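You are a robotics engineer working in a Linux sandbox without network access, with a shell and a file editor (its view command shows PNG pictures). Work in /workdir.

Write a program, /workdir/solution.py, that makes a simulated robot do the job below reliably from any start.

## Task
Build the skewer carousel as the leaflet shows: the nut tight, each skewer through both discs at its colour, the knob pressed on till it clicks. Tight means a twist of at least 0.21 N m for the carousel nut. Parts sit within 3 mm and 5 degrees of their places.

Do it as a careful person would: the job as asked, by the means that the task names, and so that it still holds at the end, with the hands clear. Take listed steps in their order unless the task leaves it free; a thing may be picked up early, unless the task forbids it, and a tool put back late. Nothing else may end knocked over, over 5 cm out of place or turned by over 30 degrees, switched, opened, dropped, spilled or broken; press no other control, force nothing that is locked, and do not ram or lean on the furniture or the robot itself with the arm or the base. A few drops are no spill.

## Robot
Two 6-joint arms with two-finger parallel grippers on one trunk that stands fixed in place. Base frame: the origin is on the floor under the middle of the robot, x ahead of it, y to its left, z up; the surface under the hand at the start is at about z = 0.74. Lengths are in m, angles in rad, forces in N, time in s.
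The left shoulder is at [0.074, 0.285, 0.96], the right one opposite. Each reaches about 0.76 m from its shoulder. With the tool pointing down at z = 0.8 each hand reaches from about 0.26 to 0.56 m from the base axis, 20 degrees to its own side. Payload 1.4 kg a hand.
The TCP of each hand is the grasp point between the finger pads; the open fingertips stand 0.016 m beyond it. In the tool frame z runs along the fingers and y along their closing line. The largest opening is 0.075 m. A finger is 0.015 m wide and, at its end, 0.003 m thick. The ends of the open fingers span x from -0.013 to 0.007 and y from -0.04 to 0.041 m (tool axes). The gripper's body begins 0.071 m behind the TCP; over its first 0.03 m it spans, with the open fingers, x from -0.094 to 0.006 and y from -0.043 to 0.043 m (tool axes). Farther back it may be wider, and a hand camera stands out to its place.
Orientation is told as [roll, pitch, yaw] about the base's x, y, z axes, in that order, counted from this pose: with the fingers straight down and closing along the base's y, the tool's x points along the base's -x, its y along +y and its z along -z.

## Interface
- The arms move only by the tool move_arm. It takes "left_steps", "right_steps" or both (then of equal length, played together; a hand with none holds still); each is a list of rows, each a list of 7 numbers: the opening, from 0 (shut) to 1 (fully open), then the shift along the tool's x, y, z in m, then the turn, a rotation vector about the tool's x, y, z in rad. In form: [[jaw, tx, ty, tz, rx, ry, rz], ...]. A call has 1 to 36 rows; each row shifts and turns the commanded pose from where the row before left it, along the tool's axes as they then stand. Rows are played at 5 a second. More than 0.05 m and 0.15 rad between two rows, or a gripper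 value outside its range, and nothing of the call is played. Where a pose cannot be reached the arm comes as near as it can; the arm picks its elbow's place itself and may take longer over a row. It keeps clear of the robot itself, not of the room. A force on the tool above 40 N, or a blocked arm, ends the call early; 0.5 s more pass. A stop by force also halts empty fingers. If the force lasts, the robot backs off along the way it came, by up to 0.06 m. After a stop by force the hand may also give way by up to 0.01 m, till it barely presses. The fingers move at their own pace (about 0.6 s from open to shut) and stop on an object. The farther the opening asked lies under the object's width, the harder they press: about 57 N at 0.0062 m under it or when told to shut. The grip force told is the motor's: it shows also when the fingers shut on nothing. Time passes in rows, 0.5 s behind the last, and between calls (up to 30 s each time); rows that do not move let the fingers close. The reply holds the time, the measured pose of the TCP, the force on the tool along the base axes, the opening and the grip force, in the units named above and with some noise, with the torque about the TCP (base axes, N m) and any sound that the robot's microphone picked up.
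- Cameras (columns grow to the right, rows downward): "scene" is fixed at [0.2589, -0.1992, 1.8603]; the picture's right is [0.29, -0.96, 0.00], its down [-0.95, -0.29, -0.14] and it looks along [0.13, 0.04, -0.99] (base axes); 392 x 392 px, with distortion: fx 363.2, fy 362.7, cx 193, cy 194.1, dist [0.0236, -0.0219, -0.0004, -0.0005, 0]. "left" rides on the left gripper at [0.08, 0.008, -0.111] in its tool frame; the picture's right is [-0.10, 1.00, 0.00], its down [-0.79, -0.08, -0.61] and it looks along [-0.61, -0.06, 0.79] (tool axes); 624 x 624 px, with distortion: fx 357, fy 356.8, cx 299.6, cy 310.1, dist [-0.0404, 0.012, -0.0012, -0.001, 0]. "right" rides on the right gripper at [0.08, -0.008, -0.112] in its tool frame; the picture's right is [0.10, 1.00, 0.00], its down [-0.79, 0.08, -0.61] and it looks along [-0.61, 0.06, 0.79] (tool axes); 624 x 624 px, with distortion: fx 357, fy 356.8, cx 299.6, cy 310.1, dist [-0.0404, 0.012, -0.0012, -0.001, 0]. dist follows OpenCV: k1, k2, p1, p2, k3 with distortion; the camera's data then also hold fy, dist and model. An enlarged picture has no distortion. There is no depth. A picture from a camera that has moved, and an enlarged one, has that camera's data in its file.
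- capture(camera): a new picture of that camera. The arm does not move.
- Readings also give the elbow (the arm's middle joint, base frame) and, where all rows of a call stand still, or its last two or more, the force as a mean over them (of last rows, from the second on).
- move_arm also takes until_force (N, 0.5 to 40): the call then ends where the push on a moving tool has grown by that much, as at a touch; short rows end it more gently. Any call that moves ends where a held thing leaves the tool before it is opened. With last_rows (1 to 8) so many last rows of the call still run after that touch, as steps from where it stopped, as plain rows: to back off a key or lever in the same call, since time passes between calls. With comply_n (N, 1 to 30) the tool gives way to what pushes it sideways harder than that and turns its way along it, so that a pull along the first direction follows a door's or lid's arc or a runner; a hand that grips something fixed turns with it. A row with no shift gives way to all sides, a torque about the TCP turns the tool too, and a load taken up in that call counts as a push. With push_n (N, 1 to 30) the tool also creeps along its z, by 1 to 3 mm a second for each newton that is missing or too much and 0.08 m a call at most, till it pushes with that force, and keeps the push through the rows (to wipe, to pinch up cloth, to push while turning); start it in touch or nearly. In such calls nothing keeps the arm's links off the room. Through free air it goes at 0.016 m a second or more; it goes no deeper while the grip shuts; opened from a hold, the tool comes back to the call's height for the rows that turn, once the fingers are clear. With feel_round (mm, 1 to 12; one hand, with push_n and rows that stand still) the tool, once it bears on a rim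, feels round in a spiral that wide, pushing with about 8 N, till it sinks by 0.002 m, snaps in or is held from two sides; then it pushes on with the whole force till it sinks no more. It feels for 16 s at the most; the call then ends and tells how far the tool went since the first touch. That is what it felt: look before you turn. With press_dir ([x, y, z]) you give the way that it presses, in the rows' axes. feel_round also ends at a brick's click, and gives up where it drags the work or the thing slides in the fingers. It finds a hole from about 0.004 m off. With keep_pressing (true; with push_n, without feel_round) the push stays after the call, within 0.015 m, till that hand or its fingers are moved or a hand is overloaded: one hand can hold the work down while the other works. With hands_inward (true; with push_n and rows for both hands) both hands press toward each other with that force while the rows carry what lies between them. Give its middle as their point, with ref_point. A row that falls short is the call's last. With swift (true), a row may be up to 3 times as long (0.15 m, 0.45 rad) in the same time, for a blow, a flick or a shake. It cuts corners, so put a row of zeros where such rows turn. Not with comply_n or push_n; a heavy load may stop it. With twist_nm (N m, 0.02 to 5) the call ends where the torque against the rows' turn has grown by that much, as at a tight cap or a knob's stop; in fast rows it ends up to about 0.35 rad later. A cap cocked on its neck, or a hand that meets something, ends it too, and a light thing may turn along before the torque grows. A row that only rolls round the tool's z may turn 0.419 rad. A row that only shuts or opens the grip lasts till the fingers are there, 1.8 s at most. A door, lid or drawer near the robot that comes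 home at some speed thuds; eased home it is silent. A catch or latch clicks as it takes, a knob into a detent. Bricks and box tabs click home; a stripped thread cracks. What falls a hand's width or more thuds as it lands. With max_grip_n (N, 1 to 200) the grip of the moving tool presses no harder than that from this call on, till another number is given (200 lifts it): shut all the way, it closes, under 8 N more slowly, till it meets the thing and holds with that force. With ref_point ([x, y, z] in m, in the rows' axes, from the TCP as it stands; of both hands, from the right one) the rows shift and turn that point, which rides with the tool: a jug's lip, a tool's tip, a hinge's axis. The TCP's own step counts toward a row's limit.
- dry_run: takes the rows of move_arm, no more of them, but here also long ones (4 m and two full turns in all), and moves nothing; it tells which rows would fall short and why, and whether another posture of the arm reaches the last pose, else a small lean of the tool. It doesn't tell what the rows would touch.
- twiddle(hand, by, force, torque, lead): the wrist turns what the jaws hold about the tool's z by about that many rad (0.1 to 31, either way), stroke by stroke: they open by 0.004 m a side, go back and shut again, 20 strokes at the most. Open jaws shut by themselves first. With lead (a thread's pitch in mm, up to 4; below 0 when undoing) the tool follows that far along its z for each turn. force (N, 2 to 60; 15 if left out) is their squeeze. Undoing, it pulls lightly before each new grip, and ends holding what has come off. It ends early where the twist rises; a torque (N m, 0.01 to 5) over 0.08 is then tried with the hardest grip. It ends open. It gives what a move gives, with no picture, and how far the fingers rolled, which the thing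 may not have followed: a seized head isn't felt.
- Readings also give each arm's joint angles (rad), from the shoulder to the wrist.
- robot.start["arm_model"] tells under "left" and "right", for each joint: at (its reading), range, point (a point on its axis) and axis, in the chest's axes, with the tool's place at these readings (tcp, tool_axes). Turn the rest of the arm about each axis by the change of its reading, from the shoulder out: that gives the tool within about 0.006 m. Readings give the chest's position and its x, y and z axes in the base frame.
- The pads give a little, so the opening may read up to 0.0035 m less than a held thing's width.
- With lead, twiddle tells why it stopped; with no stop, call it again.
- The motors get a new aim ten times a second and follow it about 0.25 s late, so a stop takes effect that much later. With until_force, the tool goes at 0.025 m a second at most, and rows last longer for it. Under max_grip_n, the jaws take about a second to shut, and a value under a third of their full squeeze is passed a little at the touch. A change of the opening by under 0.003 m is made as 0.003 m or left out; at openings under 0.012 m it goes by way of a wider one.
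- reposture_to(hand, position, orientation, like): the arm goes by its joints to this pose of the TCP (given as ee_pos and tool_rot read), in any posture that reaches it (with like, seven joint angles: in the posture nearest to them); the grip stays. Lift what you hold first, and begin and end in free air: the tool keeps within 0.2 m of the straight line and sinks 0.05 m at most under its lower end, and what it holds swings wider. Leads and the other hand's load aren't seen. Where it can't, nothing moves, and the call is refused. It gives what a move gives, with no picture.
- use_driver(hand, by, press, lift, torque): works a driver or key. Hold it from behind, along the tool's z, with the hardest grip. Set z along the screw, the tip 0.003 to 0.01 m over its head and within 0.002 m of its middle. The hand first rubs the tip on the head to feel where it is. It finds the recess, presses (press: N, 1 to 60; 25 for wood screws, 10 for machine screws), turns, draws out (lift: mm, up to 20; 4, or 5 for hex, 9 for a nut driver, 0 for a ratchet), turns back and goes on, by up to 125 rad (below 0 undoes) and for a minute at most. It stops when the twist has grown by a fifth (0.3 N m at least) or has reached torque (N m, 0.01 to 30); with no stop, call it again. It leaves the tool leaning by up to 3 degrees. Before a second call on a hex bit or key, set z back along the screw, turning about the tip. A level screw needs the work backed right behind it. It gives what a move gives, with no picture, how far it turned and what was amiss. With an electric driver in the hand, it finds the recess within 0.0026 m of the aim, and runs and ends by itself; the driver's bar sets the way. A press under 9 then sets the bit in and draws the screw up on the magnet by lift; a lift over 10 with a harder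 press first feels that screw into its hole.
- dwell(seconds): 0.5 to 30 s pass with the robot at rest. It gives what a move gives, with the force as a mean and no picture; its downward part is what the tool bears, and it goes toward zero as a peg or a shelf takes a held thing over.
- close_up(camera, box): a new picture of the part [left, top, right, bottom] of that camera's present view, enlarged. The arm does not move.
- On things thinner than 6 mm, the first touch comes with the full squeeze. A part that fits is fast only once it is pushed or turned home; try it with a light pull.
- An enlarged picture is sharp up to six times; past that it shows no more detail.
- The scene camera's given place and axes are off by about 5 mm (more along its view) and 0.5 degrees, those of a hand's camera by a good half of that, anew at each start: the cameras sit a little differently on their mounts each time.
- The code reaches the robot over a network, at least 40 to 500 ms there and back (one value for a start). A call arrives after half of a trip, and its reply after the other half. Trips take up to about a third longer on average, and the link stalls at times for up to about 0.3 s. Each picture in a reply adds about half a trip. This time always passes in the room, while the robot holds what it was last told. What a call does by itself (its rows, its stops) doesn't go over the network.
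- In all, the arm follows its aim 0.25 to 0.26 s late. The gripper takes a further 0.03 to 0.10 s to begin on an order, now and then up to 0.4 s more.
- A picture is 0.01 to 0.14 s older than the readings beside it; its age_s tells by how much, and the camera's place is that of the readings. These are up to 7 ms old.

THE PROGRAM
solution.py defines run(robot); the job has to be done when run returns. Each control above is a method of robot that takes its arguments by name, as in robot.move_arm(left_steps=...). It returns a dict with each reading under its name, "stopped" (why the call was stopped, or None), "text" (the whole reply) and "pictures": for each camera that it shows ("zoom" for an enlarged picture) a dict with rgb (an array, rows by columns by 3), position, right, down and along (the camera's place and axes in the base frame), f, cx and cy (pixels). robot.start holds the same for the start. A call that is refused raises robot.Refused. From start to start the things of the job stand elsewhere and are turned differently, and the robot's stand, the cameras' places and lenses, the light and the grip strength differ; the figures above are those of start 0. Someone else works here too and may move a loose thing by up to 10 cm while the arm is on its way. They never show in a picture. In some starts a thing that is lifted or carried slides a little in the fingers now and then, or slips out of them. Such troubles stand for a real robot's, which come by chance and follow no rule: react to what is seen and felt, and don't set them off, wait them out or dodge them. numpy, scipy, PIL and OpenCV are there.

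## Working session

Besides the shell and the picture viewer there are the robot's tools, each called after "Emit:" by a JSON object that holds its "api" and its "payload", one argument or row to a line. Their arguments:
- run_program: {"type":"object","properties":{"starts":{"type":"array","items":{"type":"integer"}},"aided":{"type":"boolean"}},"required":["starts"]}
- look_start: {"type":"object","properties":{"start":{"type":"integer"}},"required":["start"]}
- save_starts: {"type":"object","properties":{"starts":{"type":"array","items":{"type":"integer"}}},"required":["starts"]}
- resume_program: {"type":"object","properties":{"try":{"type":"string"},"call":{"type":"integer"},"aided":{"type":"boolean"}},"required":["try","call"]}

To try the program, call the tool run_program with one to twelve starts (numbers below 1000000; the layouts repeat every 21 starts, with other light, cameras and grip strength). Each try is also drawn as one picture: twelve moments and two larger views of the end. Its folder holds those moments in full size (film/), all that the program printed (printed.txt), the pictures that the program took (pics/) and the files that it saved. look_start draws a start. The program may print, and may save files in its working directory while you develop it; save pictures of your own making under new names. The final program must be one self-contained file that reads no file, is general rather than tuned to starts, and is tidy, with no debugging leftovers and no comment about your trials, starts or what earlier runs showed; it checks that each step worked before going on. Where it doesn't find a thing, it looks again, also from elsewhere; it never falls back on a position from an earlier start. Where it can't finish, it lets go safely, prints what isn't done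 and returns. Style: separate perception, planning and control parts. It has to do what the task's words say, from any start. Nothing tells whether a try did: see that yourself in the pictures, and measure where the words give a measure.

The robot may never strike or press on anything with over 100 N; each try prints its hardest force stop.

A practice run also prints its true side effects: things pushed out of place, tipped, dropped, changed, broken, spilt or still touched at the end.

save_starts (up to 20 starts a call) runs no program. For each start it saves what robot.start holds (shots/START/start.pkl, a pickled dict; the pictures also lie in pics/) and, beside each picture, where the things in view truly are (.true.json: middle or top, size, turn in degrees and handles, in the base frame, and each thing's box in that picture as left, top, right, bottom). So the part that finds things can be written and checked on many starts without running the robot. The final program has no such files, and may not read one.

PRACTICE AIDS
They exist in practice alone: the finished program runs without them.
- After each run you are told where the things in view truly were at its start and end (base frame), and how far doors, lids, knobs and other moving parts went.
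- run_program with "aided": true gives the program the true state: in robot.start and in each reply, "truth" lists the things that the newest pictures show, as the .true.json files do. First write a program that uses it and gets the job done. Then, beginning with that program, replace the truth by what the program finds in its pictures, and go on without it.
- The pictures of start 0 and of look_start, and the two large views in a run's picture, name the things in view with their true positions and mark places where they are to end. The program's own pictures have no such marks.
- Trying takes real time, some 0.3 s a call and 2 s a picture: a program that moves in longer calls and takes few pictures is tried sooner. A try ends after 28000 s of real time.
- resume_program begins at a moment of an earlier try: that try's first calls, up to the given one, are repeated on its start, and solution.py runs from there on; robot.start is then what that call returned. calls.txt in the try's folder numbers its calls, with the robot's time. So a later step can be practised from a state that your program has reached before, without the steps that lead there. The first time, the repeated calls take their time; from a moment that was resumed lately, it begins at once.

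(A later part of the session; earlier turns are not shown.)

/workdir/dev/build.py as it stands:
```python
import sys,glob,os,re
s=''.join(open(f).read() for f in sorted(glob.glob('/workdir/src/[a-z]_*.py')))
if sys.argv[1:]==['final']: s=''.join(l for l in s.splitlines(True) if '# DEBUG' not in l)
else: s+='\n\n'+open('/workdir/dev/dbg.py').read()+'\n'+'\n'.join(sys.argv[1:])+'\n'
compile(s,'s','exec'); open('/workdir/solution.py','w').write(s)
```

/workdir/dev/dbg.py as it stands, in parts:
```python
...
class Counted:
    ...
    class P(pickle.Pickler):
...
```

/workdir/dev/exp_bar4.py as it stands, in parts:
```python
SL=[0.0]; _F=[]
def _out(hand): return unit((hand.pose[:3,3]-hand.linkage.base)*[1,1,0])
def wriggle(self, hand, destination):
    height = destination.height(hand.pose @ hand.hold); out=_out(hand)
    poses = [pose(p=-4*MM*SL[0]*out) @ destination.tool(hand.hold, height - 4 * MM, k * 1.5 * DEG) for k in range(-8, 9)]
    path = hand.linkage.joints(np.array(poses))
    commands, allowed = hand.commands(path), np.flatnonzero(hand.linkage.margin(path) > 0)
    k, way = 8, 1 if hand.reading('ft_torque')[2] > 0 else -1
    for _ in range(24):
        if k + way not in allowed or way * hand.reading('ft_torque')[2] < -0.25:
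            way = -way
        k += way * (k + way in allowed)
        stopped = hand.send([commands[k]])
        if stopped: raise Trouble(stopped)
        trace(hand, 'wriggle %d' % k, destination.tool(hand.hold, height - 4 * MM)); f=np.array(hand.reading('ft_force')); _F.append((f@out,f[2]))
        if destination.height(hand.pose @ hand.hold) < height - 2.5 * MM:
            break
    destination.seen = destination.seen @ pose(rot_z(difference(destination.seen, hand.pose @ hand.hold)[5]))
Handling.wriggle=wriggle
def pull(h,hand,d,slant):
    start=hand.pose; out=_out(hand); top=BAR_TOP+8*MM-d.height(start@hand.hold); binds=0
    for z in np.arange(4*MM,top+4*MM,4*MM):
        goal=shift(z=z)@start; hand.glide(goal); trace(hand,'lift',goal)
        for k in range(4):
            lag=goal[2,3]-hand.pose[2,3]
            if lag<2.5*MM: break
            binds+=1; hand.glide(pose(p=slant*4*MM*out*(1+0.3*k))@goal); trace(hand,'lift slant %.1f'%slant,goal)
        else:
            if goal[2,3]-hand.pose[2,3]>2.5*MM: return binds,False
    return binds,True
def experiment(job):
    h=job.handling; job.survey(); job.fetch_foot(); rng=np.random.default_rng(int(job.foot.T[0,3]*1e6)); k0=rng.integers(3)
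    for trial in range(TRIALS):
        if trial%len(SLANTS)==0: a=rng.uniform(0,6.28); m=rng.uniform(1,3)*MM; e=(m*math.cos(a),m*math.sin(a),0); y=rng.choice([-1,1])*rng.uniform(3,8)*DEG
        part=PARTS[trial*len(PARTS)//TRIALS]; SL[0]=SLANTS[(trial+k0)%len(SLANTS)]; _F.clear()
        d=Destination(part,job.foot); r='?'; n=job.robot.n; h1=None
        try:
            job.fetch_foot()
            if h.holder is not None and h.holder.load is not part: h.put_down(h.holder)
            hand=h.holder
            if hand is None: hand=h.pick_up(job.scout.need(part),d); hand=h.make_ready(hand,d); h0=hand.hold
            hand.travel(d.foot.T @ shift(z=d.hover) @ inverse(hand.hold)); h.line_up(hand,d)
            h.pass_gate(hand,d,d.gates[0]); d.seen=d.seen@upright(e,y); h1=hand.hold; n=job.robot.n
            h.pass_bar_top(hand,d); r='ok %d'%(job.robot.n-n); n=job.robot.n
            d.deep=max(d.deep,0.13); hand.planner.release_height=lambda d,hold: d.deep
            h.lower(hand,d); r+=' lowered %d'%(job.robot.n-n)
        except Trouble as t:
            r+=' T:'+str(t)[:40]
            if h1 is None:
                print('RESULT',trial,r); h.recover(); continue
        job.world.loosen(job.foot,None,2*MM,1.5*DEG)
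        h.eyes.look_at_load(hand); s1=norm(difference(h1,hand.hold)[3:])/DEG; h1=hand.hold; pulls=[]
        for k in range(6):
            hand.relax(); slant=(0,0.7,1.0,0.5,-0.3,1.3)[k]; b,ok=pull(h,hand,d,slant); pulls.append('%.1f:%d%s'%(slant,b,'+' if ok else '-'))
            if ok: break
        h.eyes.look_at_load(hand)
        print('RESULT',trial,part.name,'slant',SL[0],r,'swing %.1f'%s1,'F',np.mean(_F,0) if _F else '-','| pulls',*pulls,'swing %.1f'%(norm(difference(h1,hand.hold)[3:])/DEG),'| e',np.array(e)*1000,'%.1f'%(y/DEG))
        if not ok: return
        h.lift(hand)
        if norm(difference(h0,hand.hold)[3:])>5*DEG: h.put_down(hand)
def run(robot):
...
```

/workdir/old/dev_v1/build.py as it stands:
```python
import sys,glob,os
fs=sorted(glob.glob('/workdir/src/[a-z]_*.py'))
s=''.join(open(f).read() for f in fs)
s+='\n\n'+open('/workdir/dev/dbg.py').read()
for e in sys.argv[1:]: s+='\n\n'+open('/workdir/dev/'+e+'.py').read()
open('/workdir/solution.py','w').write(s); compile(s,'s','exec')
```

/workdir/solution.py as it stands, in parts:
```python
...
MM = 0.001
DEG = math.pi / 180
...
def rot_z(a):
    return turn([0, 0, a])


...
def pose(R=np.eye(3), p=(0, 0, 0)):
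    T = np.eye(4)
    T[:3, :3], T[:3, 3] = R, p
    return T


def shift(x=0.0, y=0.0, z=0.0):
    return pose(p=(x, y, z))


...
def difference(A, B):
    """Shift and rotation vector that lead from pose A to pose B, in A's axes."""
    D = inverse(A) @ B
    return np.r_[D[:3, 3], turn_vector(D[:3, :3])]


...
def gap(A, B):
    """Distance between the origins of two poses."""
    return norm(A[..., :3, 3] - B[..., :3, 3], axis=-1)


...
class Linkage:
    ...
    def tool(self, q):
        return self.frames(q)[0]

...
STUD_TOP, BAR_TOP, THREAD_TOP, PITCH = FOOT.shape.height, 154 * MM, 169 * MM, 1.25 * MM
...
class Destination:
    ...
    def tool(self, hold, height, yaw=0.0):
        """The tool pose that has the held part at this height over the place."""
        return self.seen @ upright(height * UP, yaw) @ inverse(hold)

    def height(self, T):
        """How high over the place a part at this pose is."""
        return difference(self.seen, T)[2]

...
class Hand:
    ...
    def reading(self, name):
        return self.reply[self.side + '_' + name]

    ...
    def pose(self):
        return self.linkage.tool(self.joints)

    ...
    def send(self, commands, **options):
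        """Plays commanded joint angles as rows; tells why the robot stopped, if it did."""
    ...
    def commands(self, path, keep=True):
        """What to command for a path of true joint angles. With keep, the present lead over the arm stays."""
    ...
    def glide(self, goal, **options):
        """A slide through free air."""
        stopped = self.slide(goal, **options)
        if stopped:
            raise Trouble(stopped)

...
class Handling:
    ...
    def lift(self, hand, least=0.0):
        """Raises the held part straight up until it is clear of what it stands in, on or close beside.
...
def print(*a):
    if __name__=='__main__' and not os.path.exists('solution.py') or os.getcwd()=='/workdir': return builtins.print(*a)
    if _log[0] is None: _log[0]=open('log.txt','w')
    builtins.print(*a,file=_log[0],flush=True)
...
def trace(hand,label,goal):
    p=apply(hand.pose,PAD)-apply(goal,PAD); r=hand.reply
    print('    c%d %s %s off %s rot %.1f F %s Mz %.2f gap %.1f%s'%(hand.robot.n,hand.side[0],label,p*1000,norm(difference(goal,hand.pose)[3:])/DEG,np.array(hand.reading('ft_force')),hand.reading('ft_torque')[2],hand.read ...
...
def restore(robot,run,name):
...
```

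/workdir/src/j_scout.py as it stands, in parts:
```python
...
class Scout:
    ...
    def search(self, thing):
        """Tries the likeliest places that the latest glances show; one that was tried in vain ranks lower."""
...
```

```bash
cd /workdir; for s in 44 2107 1034 23 37; do echo "== $s"; grep -a "^RESULT\|Error\|Trouble" runs/071_start$s/log.txt | sed 's/^RESULT //; s/drip //; s/silver //' | cut -c1-150; done
```

```text
== 44
0 pan slant 0.9 ok 15 lowered 1 swing 0.1 F [-0.4 -0.1] | pulls 0.0:5- 0.7:4- 1.0:3+ swing 6.0 | e [-0.8  0.7  0. ] 5.4
1 pan slant 0 ok 18 lowered 13 swing 0.9 F [-5.3  6.6] | pulls 0.0:7- 0.7:9+ swing 2.0 | e [-0.8  0.7  0. ] 5.4
2 pan slant 0.5 ok 9 lowered 1 swing 0.1 F [-2.5  7.1] | pulls 0.0:4- 0.7:5- 1.0:6- 0.5:7- -0.3:1+ swing 10.8 | e [-0.8  0.7  0. ] 5.4
3 ? T:the foot is not where it was
4 pan slant 0 ok 14 lowered 27 swing 1.2 F [-2.8  3.6] | pulls 0.0:5- 0.7:4- 1.0:5- 0.5:5- -0.3:7+ swing 14.3 | e [ 0.4 -1.5  0. ] 5.8
5 ? T:the foot is not where it was
6 ? T:the pan has slid in the fingers
7 ? T:the pan has slid in the fingers
8 ? T:the pan has slid in the fingers
9 disc slant 0.9 ok 19 lowered 1 swing 0.9 F [ 1.3 -0.8] | pulls 0.0:4- 0.7:0+ swing 2.2 | e [2.2 0.  0. ] 3.6
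10 disc slant 0 ok 11 lowered 5 swing 2.0 F [-4.6  6.5] | pulls 0.0:6+ swing 3.5 | e [2.2 0.  0. ] 3.6
11 disc slant 0.5 ok 10 lowered 1 swing 0.4 F [-1.9  4.1] | pulls 0.0:0+ swing 0.0 | e [2.2 0.  0. ] 3.6
12 disc slant 0.9 ok 41 lowered 1 swing 0.1 F [0.4 1.3] | pulls 0.0:5+ swing 2.4 | e [-1.4  2.2  0. ] -6.5
13 disc slant 0 ok 23 lowered 1 swing 0.2 F [-1.6  4.8] | pulls 0.0:0+ swing 0.1 | e [-1.4  2.2  0. ] -6.5
14 disc slant 0.5 ok 46 lowered 3 swing 1.6 F [ 2.2 -1.5] | pulls 0.0:2+ swing 2.8 | e [-1.4  2.2  0. ] -6.5
15 disc slant 0.9 ok 6 lowered 27 swing 0.8 F [ 2.6 -1.2] | pulls 0.0:0+ swing 0.0 | e [0.1 2.2 0. ] -3.8
16 disc slant 0 ok 8 lowered 53 swing 2.2 F [ 2.  -1.5] | pulls 0.0:5- 0.7:4+ swing 4.8 | e [0.1 2.2 0. ] -3.8
    raise Trouble(f'the {part.name} binds on the shaft')
<run_path>.Trouble: the disc binds on the shaft
== 2107
0 pan slant 0 ok 14 lowered 1 swing 0.1 F [-7.6  6.5] | pulls 0.0:1+ swing 0.0 | e [-1.  -1.8  0. ] 8.0
1 pan slant 0.5 ok 14 lowered 2 swing 0.1 F [-4.8  1.9] | pulls 0.0:1+ swing 0.0 | e [-1.  -1.8  0. ] 8.0
2 pan slant 0.9 ok 13 lowered 1 swing 0.1 F [-5.7  6.1] | pulls 0.0:0+ swing 0.0 | e [-1.  -1.8  0. ] 8.0
3 pan slant 0 ok 11 lowered 1 swing 0.1 F [-3.8  6.3] | pulls 0.0:9+ swing 1.5 | e [ 0.8 -1.1  0. ] -5.2
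4 pan slant 0.5 ok 11 lowered 1 swing 0.1 F [-0.9  4.6] | pulls 0.0:1+ swing 0.0 | e [ 0.8 -1.1  0. ] -5.2
5 pan slant 0.9 ok 24 lowered 1 swing 0.1 F [-0.3  3.3] | pulls 0.0:0+ swing 0.0 | e [ 0.8 -1.1  0. ] -5.2
6 pan slant 0 ok 10 lowered 1 swing 0.1 F [ 0. -2.] | pulls 0.0:2+ swing 0.0 | e [-1.1  2.   0. ] 4.7
7 pan slant 0.5 ok 7 lowered 1 swing 0.1 F [1.  0.6] | pulls 0.0:11+ swing 1.1 | e [-1.1  2.   0. ] 4.7
8 pan slant 0.9 ok 18 lowered 3 swing 0.3 F [-0.1 -1.8] | pulls 0.0:1+ swing 0.0 | e [-1.1  2.   0. ] 4.7
9 disc slant 0 ok 11 lowered 1 swing 1.0 F [-5.9  4.9] | pulls 0.0:11+ swing 0.9 | e [0.6 1.8 0. ] -4.0
10 disc slant 0.5 ok 14 lowered 3 swing 2.1 F [-3.3  1.1] | pulls 0.0:8+ swing 1.9 | e [0.6 1.8 0. ] -4.0
11 disc slant 0.9 ok 13 lowered 1 swing 0.3 F [-2.   0.1] | pulls 0.0:4+ swing 1.0 | e [0.6 1.8 0. ] -4.0
12 disc slant 0 ok 12 lowered 1 swing 0.8 F [-0.9  4.8] | pulls 0.0:8+ swing 1.4 | e [ 0.6 -2.5  0. ] 6.1
13 disc slant 0.5 ok 10 lowered 1 swing 3.0 F [ 3.8 -0.5] | pulls 0.0:1+ swing 0.4 | e [ 0.6 -2.5  0. ] 6.1
14 disc slant 0.9 ok 23 lowered 1 swing 0.2 F [-1.2  1.5] | pulls 0.0:1+ swing 0.1 | e [ 0.6 -2.5  0. ] 6.1
15 disc slant 0 ok 15 lowered 2 swing 0.2 F [-0.4  1.7] | pulls 0.0:1+ swing 0.0 | e [1.4 2.  0. ] 5.9
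16 disc slant 0.5 ok 14 lowered 1 swing 0.1 F [-2.3  1.6] | pulls 0.0:0+ swing 0.0 | e [1.4 2.  0. ] 5.9
17 disc slant 0.9 ok 20 lowered 1 swing 0.9 F [-0.5  1. ] | pulls 0.0:1+ swing 0.2 | e [1.4 2.  0. ] 5.9
== 1034
0 ? T:stopped in row 4 (left hand): the held t
1 pan slant 0.9 ok 43 lowered 12 swing 0.8 F [-0.3  0.1] | pulls 0.0:1+ swing 0.5 | e [-1.1  2.2  0. ] 5.6
2 pan slant 0 ok 13 lowered 1 swing 0.7 F [-3.5  3.3] | pulls 0.0:1+ swing 0.5 | e [-1.1  2.2  0. ] 5.6
3 pan slant 0.5 ok 7 lowered 1 swing 0.2 F [-1.8 -1.9] | pulls 0.0:0+ swing 0.2 | e [-0.5 -2.2  0. ] 6.7
4 pan slant 0.9 ok 14 lowered 1 swing 0.2 F [ 1.5 -1.4] | pulls 0.0:1+ swing 0.5 | e [-0.5 -2.2  0. ] 6.7
5 pan slant 0 ok 6 lowered 2 swing 0.8 F - | pulls 0.0:1+ swing 0.6 | e [-0.5 -2.2  0. ] 6.7
6 pan slant 0.5 ok 43 lowered 28 swing 4.3 F [-4.6  5.6] | pulls 0.0:0+ swing 0.7 | e [ 0.2 -1.1  0. ] -5.6
7 pan slant 0.9 ok 39 lowered 1 swing 0.7 F [1.  0.9] | pulls 0.0:5- 0.7:3+ swing 2.7 | e [ 0.2 -1.1  0. ] -5.6
    raise Trouble(f'the {part.name} binds on the shaft')
<run_path>.Trouble: the pan binds on the shaft
== 23
0 pan slant 0.9 ok 73 lowered 1 swing 0.2 F [ 2.9 -1.9] | pulls 0.0:4- 0.7:4- 1.0:4- 0.5:7- -0.3:7- 1.3:0+ swing 10.8 | e [ 2.6 -0.2  0. ] -5.3
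1 ? T:the foot is not where it was
2 pan slant 0.5 ok 51 lowered 23 swing 0.8 F [-0.6  1.3] | pulls 0.0:5- 0.7:2+ swing 2.5 | e [ 2.6 -0.2  0. ] -5.3
3 pan slant 0.9 ok 34 lowered 15 swing 1.0 F [ 0.7 -0.2] | pulls 0.0:0+ swing 0.1 | e [ 0.3 -2.5  0. ] -6.8
4 pan slant 0 ok 137 lowered 61 swing 18.2 F [-4.3  5.8] | pulls 0.0:4- 0.7:4- 1.0:4- 0.5:4- -0.3:8- 1.3:4- swing 8.2 | e [ 0.3 -2.5  0. ] -6.8
== 37
0 pan slant 0.9 ok 18 lowered 1 swing 0.3 F [-0.1 -0.2] | pulls 0.0:1+ swing 0.0 | e [ 0.1 -2.3  0. ] 5.5
1 pan slant 0 ok 13 lowered 1 swing 0.1 F [-3.6  5. ] | pulls 0.0:1+ swing 0.0 | e [ 0.1 -2.3  0. ] 5.5
2 pan slant 0.5 ok 20 lowered 1 swing 0.1 F [-1.3 -0.5] | pulls 0.0:1+ swing 0.0 | e [ 0.1 -2.3  0. ] 5.5
3 pan slant 0.9 ok 35 lowered 2 swing 0.0 F [ 1.6 -0.7] | pulls 0.0:1+ swing 0.0 | e [-0.8  1.5  0. ] 7.2
4 pan slant 0 ok 22 lowered 1 swing 0.0 F [-0.5 -0.5] | pulls 0.0:2+ swing 0.0 | e [-0.8  1.5  0. ] 7.2
5 pan slant 0.5 ok 34 lowered 1 swing 0.1 F [ 0.5 -0. ] | pulls 0.0:2+ swing 0.0 | e [-0.8  1.5  0. ] 7.2
6 pan slant 0.9 ok 20 lowered 4 swing 0.2 F [-0.5 -0.3] | pulls 0.0:2+ swing 0.4 | e [ 0.9 -0.7  0. ] 7.9
7 pan slant 0 ok 14 lowered 1 swing 0.1 F [-5.2  4.5] | pulls 0.0:1+ swing 0.0 | e [ 0.9 -0.7  0. ] 7.9
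8 pan slant 0.5 ok 22 lowered 1 swing 0.1 F [-4.  3.] | pulls 0.0:1+ swing 0.0 | e [ 0.9 -0.7  0. ] 7.9
9 disc slant 0.9 ok 19 lowered 1 swing 0.8 F [0.5 0.1] | pulls 0.0:1+ swing 0.0 | e [1.7 2.  0. ] -6.5
10 disc slant 0 ok 15 lowered 5 swing 1.7 F [-5.7  5.9] | pulls 0.0:1+ swing 1.5 | e [1.7 2.  0. ] -6.5
11 disc slant 0.5 ok 11 lowered 1 swing 1.0 F [-5.4  4. ] | pulls 0.0:1+ swing 1.0 | e [1.7 2.  0. ] -6.5
12 disc slant 0.9 ok 12 lowered 10 swing 2.5 F [-1.9  1.8] | pulls 0.0:2+ swing 1.5 | e [1.4 1.5 0. ] -6.6
13 disc slant 0 ok 18 lowered 27 swing 4.6 F [-6.1  7. ] | pulls 0.0:2+ swing 1.1 | e [1.4 1.5 0. ] -6.6
14 disc slant 0.5 ok 11 lowered 1 swing 0.1 F [-0.2  3.8] | pulls 0.0:1+ swing 0.1 | e [1.4 1.5 0. ] -6.6
15 disc slant 0.9 ok 57 lowered 1 swing 0.3 F [ 2.1 -0.9] | pulls 0.0:2+ swing 0.1 | e [-2.2  0.9  0. ] 5.5
16 disc slant 0 ok 16 lowered 1 swing 0.1 F [-1.6 -0.5] | pulls 0.0:0+ swing 0.1 | e [-2.2  0.9  0. ] 5.5
17 disc slant 0.5 ok 14 lowered 1 swing 0.0 F [-3.4  2.5] | pulls 0.0:1+ swing 0.1 | e [-2.2  0.9  0. ] 5.5
```

```bash
cd /workdir; python3 - <<'E'
s=open('dev/exp_bar4.py').read()
s=s.replace("pose(p=-4*MM*SL[0]*out) @ destination.tool(hand.hold, height - 4 * MM, k * 1.5 * DEG)","destination.tool(hand.hold, height - (4 if not SL[0] else 3) * MM, k * 1.5 * DEG)")
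s=s.replace("stopped = hand.send([commands[k]])","stopped = hand.send([commands[k]+SL[0]*WRIST])")
s=s.replace("""    destination.seen = destination.seen @ pose(rot_z(""","""    if SL[0]: hand.send([hand.command-SL[0]*WRIST])
    destination.seen = destination.seen @ pose(rot_z(""")
i=s.index('def pull'); j=s.index('def experiment')
s=s[:i]+'''WRIST=np.eye(6)[3]
def pull(h,hand,d,slant):
    start=hand.pose; out=_out(hand); top=BAR_TOP+8*MM-d.height(start@hand.hold); binds=0
    for z in np.arange(4*MM,top+4*MM,4*MM):
        goal=shift(z=z)@start; hand.glide(goal); trace(hand,'lift',goal); c=hand.command
        if goal[2,3]-hand.pose[2,3]>2.5*MM and slant:
            for k in (0.5,1):
                hand.send([c-k*slant*WRIST]); trace(hand,'lift wrist %.2f'%(k*slant),goal); binds+=1
                if goal[2,3]-hand.pose[2,3]<2*MM: break
            hand.send([c]); trace(hand,'lift back',goal)
        if gap(hand.pose,goal)>5.5*MM or hand.reading('ft_force')[2]<-12: return binds,False
    return binds,True
'''+s[j:]
s=s.replace("slant=(0,0.7,1.0,0.5,-0.3,1.3)[k]","slant=(0,0.05,0.08,0.05,0.1,0.08)[k]").replace("'%.1f:%d%s'","'%.2f:%d%s'")
s=s.replace("        h.lift(hand)\n","        hand.glide(d.tool(hand.hold,d.hover))\n")
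open('dev/exp_bar5.py','w').write(s)
E
python3 dev/build.py "$(cat dev/exp_bar5.py)" TRIALS=18 "PARTS=[PAN,SILVER_DISC]" "SLANTS=[0,0.025,0.05]"; python3 - <<'E'
from solution import *
job=restore(None,'068_start44','fail2'); h=job.hands[0]; q=h.joints
print(q, difference(np.eye(4),pose(p=h.linkage.tool(q+0.05*WRIST)[:3,3]-h.linkage.tool(q)[:3,3]))[:3]*1000)
E
```

```text
[-1.   0.5  2.6 -1.5  1.3  0. ] [-1.4  2.2 -5.6]
```

Emit:
{"api": "run_program", "payload": {
  "starts": [44,2107,1034,23,35],
  "aided": true
}}

```text
start 44: the program ran to its end; ended at 1560 s after 1058 calls; force stops 0; side effects: none; picture: runs/072_start44/film.png
truly, at the start (base frame, m): carousel foot middle [0.505, 0.136, 0.835], turned 6.0 degrees; drip pan middle [0.399, -0.089, 0.758], turned -90.0 degrees; short spacer middle [0.379, 0.47, 0.756], turned 173.0 degrees; silver skewer disc middle [0.525, 0.34, 0.758], turned -91.0 degrees; long spacer middle [0.6, 0.441, 0.778], turned -131.0 degrees; black skewer disc middle [0.359, 0.342, 0.758], turned -91.0 degrees; brass collar middle [0.348, 0.536, 0.752], turned 47.0 degrees; red skewer middle [0.337, -0.237, 0.809], turned -90.0 degrees; green skewer middle [0.409, -0.236, 0.809], turned -90.0 degrees; red skewer middle [0.373, -0.236, 0.809], turned -90.0 degrees; green skewer middle [0.517, -0.236, 0.809], turned -90.0 degrees; red skewer middle [0.445, -0.236, 0.809], turned -90.0 degrees; green skewer middle [0.553, -0.236, 0.809], turned -90.0 degrees; red skewer middle [0.481, -0.236, 0.809], turned -90.0 degrees; green skewer middle [0.589, -0.235, 0.809], turned -90.0 degrees; carousel nut middle [0.591, -0.054, 0.755], turned 143.0 degrees
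truly, at the end (base frame, m): carousel foot middle [0.329, 0.138, 0.835], turned 8.0 degrees; drip pan middle [0.398, -0.084, 0.758], turned -98.0 degrees; short spacer middle [0.379, 0.47, 0.756], turned 173.0 degrees; silver skewer disc middle [0.528, 0.34, 0.758], turned -64.0 degrees; long spacer middle [0.6, 0.441, 0.778], turned -131.0 degrees; black skewer disc middle [0.359, 0.342, 0.758], turned -91.0 degrees; brass collar middle [0.348, 0.536, 0.752], turned 47.0 degrees; red skewer middle [0.337, -0.237, 0.809], turned -90.0 degrees; green skewer middle [0.409, -0.236, 0.809], turned -90.0 degrees; red skewer middle [0.373, -0.236, 0.809], turned -90.0 degrees; green skewer middle [0.517, -0.236, 0.809], turned -90.0 degrees; red skewer middle [0.445, -0.236, 0.809], turned -90.0 degrees; green skewer middle [0.553, -0.236, 0.809], turned -90.0 degrees; red skewer middle [0.481, -0.236, 0.809], turned -90.0 degrees; green skewer middle [0.589, -0.235, 0.809], turned -90.0 degrees; carousel nut middle [0.591, -0.054, 0.755], turned 143.0 degrees

start 2107: the program ran to its end; ended at 1489 s after 932 calls; force stops 0; side effects: carousel lower is still touched; picture: runs/072_start2107/film.png
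truly, at the start (base frame, m): carousel foot middle [0.529, 0.033, 0.835], turned 177.0 degrees; drip pan middle [0.379, -0.23, 0.758], turned 176.0 degrees; short spacer middle [0.387, 0.381, 0.756], turned 154.0 degrees; silver skewer disc middle [0.538, 0.248, 0.758], turned -90.0 degrees; long spacer middle [0.608, 0.383, 0.778], turned -157.0 degrees; black skewer disc middle [0.372, 0.248, 0.758], turned -90.0 degrees; brass collar middle [0.346, 0.447, 0.751], turned -115.0 degrees; red skewer middle [0.348, -0.343, 0.809], turned -95.0 degrees; green skewer middle [0.419, -0.35, 0.809], turned -95.0 degrees; red skewer middle [0.384, -0.347, 0.809], turned -95.0 degrees; green skewer middle [0.527, -0.36, 0.809], turned -95.0 degrees; red skewer middle [0.455, -0.353, 0.809], turned -95.0 degrees; green skewer middle [0.563, -0.364, 0.809], turned -95.0 degrees; red skewer middle [0.491, -0.357, 0.809], turned -95.0 degrees; green skewer middle [0.599, -0.367, 0.809], turned -95.0 degrees; carousel nut middle [0.555, -0.151, 0.755], turned -13.0 degrees
truly, at the end (base frame, m): carousel foot middle [0.385, 0.031, 0.835], turned -179.0 degrees; drip pan middle [0.379, -0.227, 0.758], turned 179.0 degrees; short spacer middle [0.387, 0.381, 0.756], turned 154.0 degrees; silver skewer disc middle [0.387, 0.031, 0.963], turned -88.0 degrees; long spacer middle [0.609, 0.383, 0.778], turned -157.0 degrees; black skewer disc middle [0.372, 0.248, 0.758], turned -90.0 degrees; brass collar middle [0.346, 0.447, 0.751], turned -115.0 degrees; red skewer middle [0.348, -0.343, 0.809], turned -95.0 degrees; green skewer middle [0.419, -0.35, 0.809], turned -95.0 degrees; red skewer middle [0.384, -0.347, 0.809], turned -95.0 degrees; green skewer middle [0.527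, -0.36, 0.809], turned -95.0 degrees; red skewer middle [0.455, -0.353, 0.809], turned -95.0 degrees; green skewer middle [0.563, -0.364, 0.809], turned -95.0 degrees; red skewer middle [0.491, -0.357, 0.809], turned -95.0 degrees; green skewer middle [0.599, -0.367, 0.809], turned -95.0 degrees; carousel nut middle [0.555, -0.151, 0.755], turned -13.0 degrees

start 1034: the program ran to its end; ended at 1471 s after 1289 calls; force stops 0; side effects: carousel lower is still touched; picture: runs/072_start1034/film.png
truly, at the start (base frame, m): carousel foot middle [0.472, 0.022, 0.835], turned -89.0 degrees; drip pan middle [0.384, -0.214, 0.758], turned -6.0 degrees; short spacer middle [0.305, 0.438, 0.748], turned 68.0 degrees; silver skewer disc middle [0.544, 0.242, 0.758], turned -99.0 degrees; long spacer middle [0.602, 0.36, 0.778], turned 53.0 degrees; black skewer disc middle [0.38, 0.267, 0.758], turned -99.0 degrees; brass collar middle [0.407, 0.379, 0.755], turned 97.0 degrees; red skewer middle [0.345, -0.354, 0.809], turned -89.0 degrees; green skewer middle [0.417, -0.352, 0.809], turned -89.0 degrees; red skewer middle [0.381, -0.353, 0.809], turned -89.0 degrees; green skewer middle [0.524, -0.35, 0.809], turned -89.0 degrees; red skewer middle [0.452, -0.351, 0.809], turned -89.0 degrees; green skewer middle [0.56, -0.349, 0.809], turned -89.0 degrees; red skewer middle [0.488, -0.351, 0.809], turned -89.0 degrees; green skewer middle [0.596, -0.348, 0.809], turned -89.0 degrees; carousel nut middle [0.614, -0.137, 0.755], turned 27.0 degrees
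truly, at the end (base frame, m): carousel foot middle [0.353, 0.008, 0.835], turned -101.0 degrees; drip pan middle [0.381, -0.213, 0.758], turned 1.0 degrees; short spacer middle [0.305, 0.438, 0.748], turned 68.0 degrees; silver skewer disc middle [0.354, 0.007, 0.896], turned -101.0 degrees; long spacer middle [0.602, 0.36, 0.778], turned 53.0 degrees; black skewer disc middle [0.38, 0.267, 0.758], turned -99.0 degrees; brass collar middle [0.407, 0.379, 0.755], turned 97.0 degrees; red skewer middle [0.345, -0.354, 0.809], turned -89.0 degrees; green skewer middle [0.417, -0.352, 0.809], turned -89.0 degrees; red skewer middle [0.381, -0.353, 0.809], turned -89.0 degrees; green skewer middle [0.524, -0.35, 0.809], turned -89.0 degrees; red skewer middle [0.453, -0.351, 0.809], turned -89.0 degrees; green skewer middle [0.56, -0.349, 0.809], turned -89.0 degrees; red skewer middle [0.489, -0.351, 0.809], turned -89.0 degrees; green skewer middle [0.596, -0.348, 0.809], turned -89.0 degrees; carousel nut middle [0.614, -0.137, 0.755], turned 27.0 degrees

start 23: the program ran to its end; ended at 1675 s after 1145 calls; force stops 0; side effects: carousel lower is still touched; picture: runs/072_start23/film.png
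truly, at the start (base frame, m): carousel foot middle [0.505, 0.136, 0.835], turned 6.0 degrees; drip pan middle [0.399, -0.089, 0.758], turned -90.0 degrees; short spacer middle [0.379, 0.47, 0.756], turned 173.0 degrees; silver skewer disc middle [0.525, 0.34, 0.758], turned -91.0 degrees; long spacer middle [0.6, 0.441, 0.778], turned -131.0 degrees; black skewer disc middle [0.359, 0.342, 0.758], turned -91.0 degrees; brass collar middle [0.348, 0.536, 0.752], turned 47.0 degrees; red skewer middle [0.337, -0.237, 0.809], turned -90.0 degrees; green skewer middle [0.409, -0.236, 0.809], turned -90.0 degrees; red skewer middle [0.373, -0.236, 0.809], turned -90.0 degrees; green skewer middle [0.517, -0.236, 0.809], turned -90.0 degrees; red skewer middle [0.445, -0.236, 0.809], turned -90.0 degrees; green skewer middle [0.553, -0.236, 0.809], turned -90.0 degrees; red skewer middle [0.481, -0.236, 0.809], turned -90.0 degrees; green skewer middle [0.589, -0.235, 0.809], turned -90.0 degrees; carousel nut middle [0.591, -0.054, 0.755], turned 143.0 degrees
truly, at the end (base frame, m): carousel foot middle [0.317, 0.135, 0.835], turned -1.0 degrees; drip pan middle [0.396, -0.089, 0.758], turned -82.0 degrees; short spacer middle [0.379, 0.47, 0.756], turned 173.0 degrees; silver skewer disc middle [0.316, 0.134, 0.959], turned -90.0 degrees; long spacer middle [0.6, 0.441, 0.778], turned -131.0 degrees; black skewer disc middle [0.359, 0.342, 0.758], turned -91.0 degrees; brass collar middle [0.348, 0.536, 0.752], turned 47.0 degrees; red skewer middle [0.337, -0.237, 0.809], turned -90.0 degrees; green skewer middle [0.409, -0.236, 0.809], turned -90.0 degrees; red skewer middle [0.373, -0.236, 0.809], turned -90.0 degrees; green skewer middle [0.517, -0.236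, 0.809], turned -90.0 degrees; red skewer middle [0.445, -0.236, 0.809], turned -90.0 degrees; green skewer middle [0.553, -0.236, 0.809], turned -90.0 degrees; red skewer middle [0.481, -0.236, 0.809], turned -90.0 degrees; green skewer middle [0.589, -0.235, 0.809], turned -90.0 degrees; carousel nut middle [0.591, -0.054, 0.755], turned 143.0 degrees

start 35: the program ran to its end; ended at 1019 s after 797 calls; force stops 1, the hardest at 42 N; side effects: carousel lower is still touched; picture: runs/072_start35/film.png
truly, at the start (base frame, m): carousel foot middle [0.502, 0.141, 0.835], turned 7.0 degrees; drip pan middle [0.389, -0.091, 0.758], turned -85.0 degrees; short spacer middle [0.296, 0.502, 0.753], turned 77.0 degrees; silver skewer disc middle [0.555, 0.363, 0.758], turned -162.0 degrees; long spacer middle [0.592, 0.495, 0.778], turned -105.0 degrees; black skewer disc middle [0.382, 0.354, 0.758], turned -90.0 degrees; brass collar middle [0.367, 0.542, 0.754], turned 33.0 degrees; red skewer middle [0.339, -0.243, 0.809], turned -85.0 degrees; green skewer middle [0.411, -0.237, 0.809], turned -85.0 degrees; red skewer middle [0.375, -0.24, 0.809], turned -85.0 degrees; green skewer middle [0.518, -0.227, 0.809], turned -85.0 degrees; red skewer middle [0.446, -0.233, 0.809], turned -85.0 degrees; green skewer middle [0.554, -0.224, 0.809], turned -85.0 degrees; red skewer middle [0.482, -0.23, 0.809], turned -85.0 degrees; green skewer middle [0.59, -0.22, 0.809], turned -85.0 degrees; carousel nut middle [0.572, -0.057, 0.755], turned 1.0 degrees
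truly, at the end (base frame, m): carousel foot middle [0.33, 0.132, 0.835], turned -6.0 degrees; drip pan middle [0.384, -0.091, 0.758], turned -105.0 degrees; short spacer middle [0.296, 0.502, 0.753], turned 77.0 degrees; silver skewer disc middle [0.331, 0.13, 0.904], turned 176.0 degrees; long spacer middle [0.592, 0.495, 0.778], turned -105.0 degrees; black skewer disc middle [0.382, 0.354, 0.758], turned -90.0 degrees; brass collar middle [0.367, 0.542, 0.754], turned 33.0 degrees; red skewer middle [0.339, -0.243, 0.809], turned -85.0 degrees; green skewer middle [0.411, -0.237, 0.809], turned -85.0 degrees; red skewer middle [0.375, -0.24, 0.809], turned -85.0 degrees; green skewer middle [0.518, -0.227, 0.809], turned -85.0 degrees; red skewer middle [0.447, -0.233, 0.809], turned -85.0 degrees; green skewer middle [0.554, -0.224, 0.809], turned -85.0 degrees; red skewer middle [0.482, -0.23, 0.809], turned -85.0 degrees; green skewer middle [0.59, -0.22, 0.809], turned -85.0 degrees; carousel nut middle [0.572, -0.057, 0.755], turned 1.0 degrees
```

```bash
cd /workdir; python3 - <<'E'
import re,glob,collections,numpy as np
R=collections.defaultdict(list); P=[]
for f in sorted(glob.glob('runs/072*/log.txt')):
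    for l in open(f,errors='ignore'):
        if not l.startswith('RESULT'): continue
        m=re.search(r'slant (\S+) (.*?) swing (\S+) F (\[.*?\]|-) \| pulls (.*?) swing (\S+)',l)
        if not m: print(f[9:-8],l.strip()[:80]); continue
        calls=sum(map(int,re.findall(r'\d+',m[2]))) if 'T:' not in m[2] else -1
        F=np.array(m[4].strip('[]').split(),float) if m[4]!='-' else np.full(2,np.nan)
        R[m[1]].append((calls,float(m[3]),*F))
        if len(m[5].split())>1: P.append(f[14:-8]+' '+m[5]+' sw '+m[6])
        if calls<0: print(f[9:-8],l.strip()[:120])
for k,v in R.items():
    v=np.array(v); print(k,len(v),'F',np.nanmean(v[:,2:],0).round(1),'\n  calls',sorted(v[:,0].astype(int).tolist()),'\n  swing',sorted(v[:,1].tolist())[-10:])
print('\n'.join(P))
E
grep -a "TEXT\|Error" runs/072_start35/log.txt | cut -c1-200; tail -22 runs/072_start35/log.txt | cut -c1-130
```

```text
start1034 RESULT 13 ? T:stopped in row 4 (left hand): the held t
start1034 RESULT 17 silver disc slant 0.025 ok 113 T:the silver disc sticks on its way down swing 23.9 F [-3.8  4.7] | pulls 0.00:
start35 RESULT 10 silver disc slant 0 ok 63 T:stopped in row 2 (left hand): the force  swing 14.6 F [-12.7  12. ] | pulls 0.00:0
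0.05 28 F [-0.7  3.5] 
  calls [9, 9, 10, 10, 11, 12, 12, 12, 12, 13, 14, 14, 15, 15, 17, 18, 19, 19, 19, 21, 21, 22, 23, 33, 43, 47, 49, 62] 
  swing [0.7, 0.9, 1.0, 1.2, 1.3, 1.5, 1.8, 3.0, 3.9, 6.6]
0 27 F [-3.8  4.7] 
  calls [-1, 9, 9, 11, 12, 12, 12, 13, 13, 14, 14, 14, 15, 15, 16, 16, 19, 19, 20, 21, 24, 26, 27, 35, 37, 42, 78] 
  swing [1.5, 1.5, 1.6, 2.1, 2.8, 3.0, 3.5, 4.0, 6.3, 14.6]
0.025 27 F [-1.8  4.1] 
  calls [-1, 8, 12, 12, 12, 12, 13, 13, 13, 14, 14, 15, 16, 16, 17, 17, 18, 20, 22, 22, 23, 23, 30, 35, 40, 44, 45] 
  swing [0.8, 0.8, 0.8, 0.9, 1.5, 2.3, 2.3, 3.0, 6.4, 23.9]
1034 0.00:0- 0.05:4+ sw 0.1
1034 0.00:0- 0.05:3+ sw 1.8
1034 0.00:0- 0.05:1- 0.08:2+ sw 0.5
1034 0.00:0- 0.05:0+ sw 0.4
1034 0.00:0- 0.05:4+ sw 2.9
1034 0.00:0- 0.05:4- 0.08:4- 0.05:4- 0.10:4- 0.08:4- sw 9.0
2107 0.00:0- 0.05:1+ sw 0.0
2107 0.00:0- 0.05:3+ sw 0.0
2107 0.00:0- 0.05:4- 0.08:2+ sw 3.9
2107 0.00:0- 0.05:3+ sw 2.1
2107 0.00:0- 0.05:9+ sw 2.0
23 0.00:0- 0.05:2+ sw 1.8
23 0.00:0- 0.05:4+ sw 0.4
23 0.00:0- 0.05:3+ sw 0.6
23 0.00:0- 0.05:6+ sw 3.5
23 0.00:0- 0.05:2- 0.08:0- 0.05:4+ sw 2.5
23 0.00:0- 0.05:4- 0.08:0- 0.05:4- 0.10:1+ sw 5.9
23 0.00:0- 0.05:1+ sw 1.7
23 0.00:0- 0.05:3+ sw 2.2
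35 0.00:0- 0.05:12+ sw 3.6
35 0.00:0- 0.05:6- 0.08:0+ sw 1.8
35 0.00:0- 0.05:2- 0.08:4+ sw 2.3
35 0.00:0- 0.05:2+ sw 0.1
35 0.00:0- 0.05:2- 0.08:2- 0.05:4- 0.10:4- 0.08:4- sw 2.2
44 0.00:0- 0.05:1+ sw 0.5
44 0.00:0- 0.05:1+ sw 1.2
44 0.00:0- 0.05:0- 0.08:2- 0.05:0+ sw 1.1
44 0.00:0- 0.05:0- 0.08:0+ sw 0.1
44 0.00:0- 0.05:4- 0.08:1+ sw 3.4
44 0.00:0- 0.05:10+ sw 0.7
44 0.00:0- 0.05:2- 0.08:2+ sw 3.2
   TEXT call 753 stopped in row 2 (left hand): the force on the tool passed its limit at 42 N (the readings are from after the stop); the commanded pose is now the measured one
    c775 l lift off [-2.9  1.9 -5.4] rot 1.3 F [  7.4  -4.8 -14.4] Mz -0.10 gap 30.9
    c776 l lift wrist 0.03 off [-3.3  1.9 -5.5] rot 1.2 F [  4.5  -4.3 -13.2] Mz -0.03 gap 30.9
    c777 l lift wrist 0.05 off [-2.7  1.6 -5.3] rot 1.3 F [ -0.1  -0.3 -11.8] Mz -0.03 gap 30.9
    c778 l lift back off [-3.3  2.2 -5.2] rot 1.5 F [  6.1  -4.7 -13. ] Mz -0.04 gap 30.9
    c780 l lift off [ 0.1  0.5 -3.3] rot 0.3 F [ 2.1 -2.5 -9.1] Mz 0.01 gap 30.9
    c781 l lift wrist 0.05 off [ 0.5  0.2 -2.8] rot 0.2 F [-3.6 -1.1 -8. ] Mz 0.07 gap 30.9
    c782 l lift wrist 0.10 off [ 1.2  0.3 -2.3] rot 0.3 F [-1.7  1.4 -4.3] Mz -0.02 gap 30.9
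    c783 l lift back off [ 0.2  0.8 -2.8] rot 0.3 F [  1.7  -2.7 -10.1] Mz 0.04 gap 30.9
    c784 l lift off [-2.5  1.2 -5.4] rot 1.0 F [  4.8  -5.1 -13.8] Mz -0.12 gap 30.9
    c785 l lift wrist 0.05 off [-2.8  1.7 -4.7] rot 1.2 F [  3.7  -3.8 -17.7] Mz -0.08 gap 30.9
    c786 l lift wrist 0.10 off [-2.4  1.2 -4.1] rot 1.2 F [ -0.5   0.5 -13. ] Mz -0.08 gap 30.9
    c787 l lift back off [-4.   2.1 -4.8] rot 1.5 F [  5.   -4.5 -12.2] Mz -0.13 gap 30.9
    c789 l lift off [-0.3  0.  -3.5] rot 0.1 F [ 1.8 -0.8 -7.9] Mz -0.11 gap 30.9
    c790 l lift wrist 0.04 off [ 0.5 -0.2 -2.9] rot 0.4 F [-2.6  1.2 -8.2] Mz -0.02 gap 30.9
    c791 l lift wrist 0.08 off [ 0.4 -0.1 -3. ] rot 0.3 F [-5.5  4.1 -5.2] Mz -0.08 gap 30.9
    c792 l lift back off [-0.5 -0.7 -3.4] rot 0.6 F [ 1.3  0.4 -5.3] Mz -0.14 gap 30.9
    c793 l lift off [-3.8  1.8 -5.6] rot 1.4 F [  7.4  -6.8 -11.5] Mz -0.08 gap 30.9
    c794 l lift wrist 0.04 off [-3.6  1.9 -5.7] rot 1.4 F [  0.5  -1.4 -12.6] Mz -0.15 gap 30.9
    c795 l lift wrist 0.08 off [-3.4  1.9 -5.1] rot 1.3 F [ 2.8 -2.7 -8.5] Mz -0.20 gap 30.9
    c796 l lift back off [-3.6  2.1 -5.1] rot 1.5 F [  4.8  -5.9 -10.4] Mz -0.12 gap 30.9
  [115 c797 l] slid silver disc 0.44 tilt 21.6 err [-7.   5.4 -2.7] yaw -1.9 true tilt 12 change [ 1.   2.3 -6.2] [ 0.4 -1.7  1.4]
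RESULT 10 silver disc slant 0 ok 63 T:stopped in row 2 (left hand): the force  swing 14.6 F [-12.7  12. ] | pulls 0.00:0- 0.05:2- 
```

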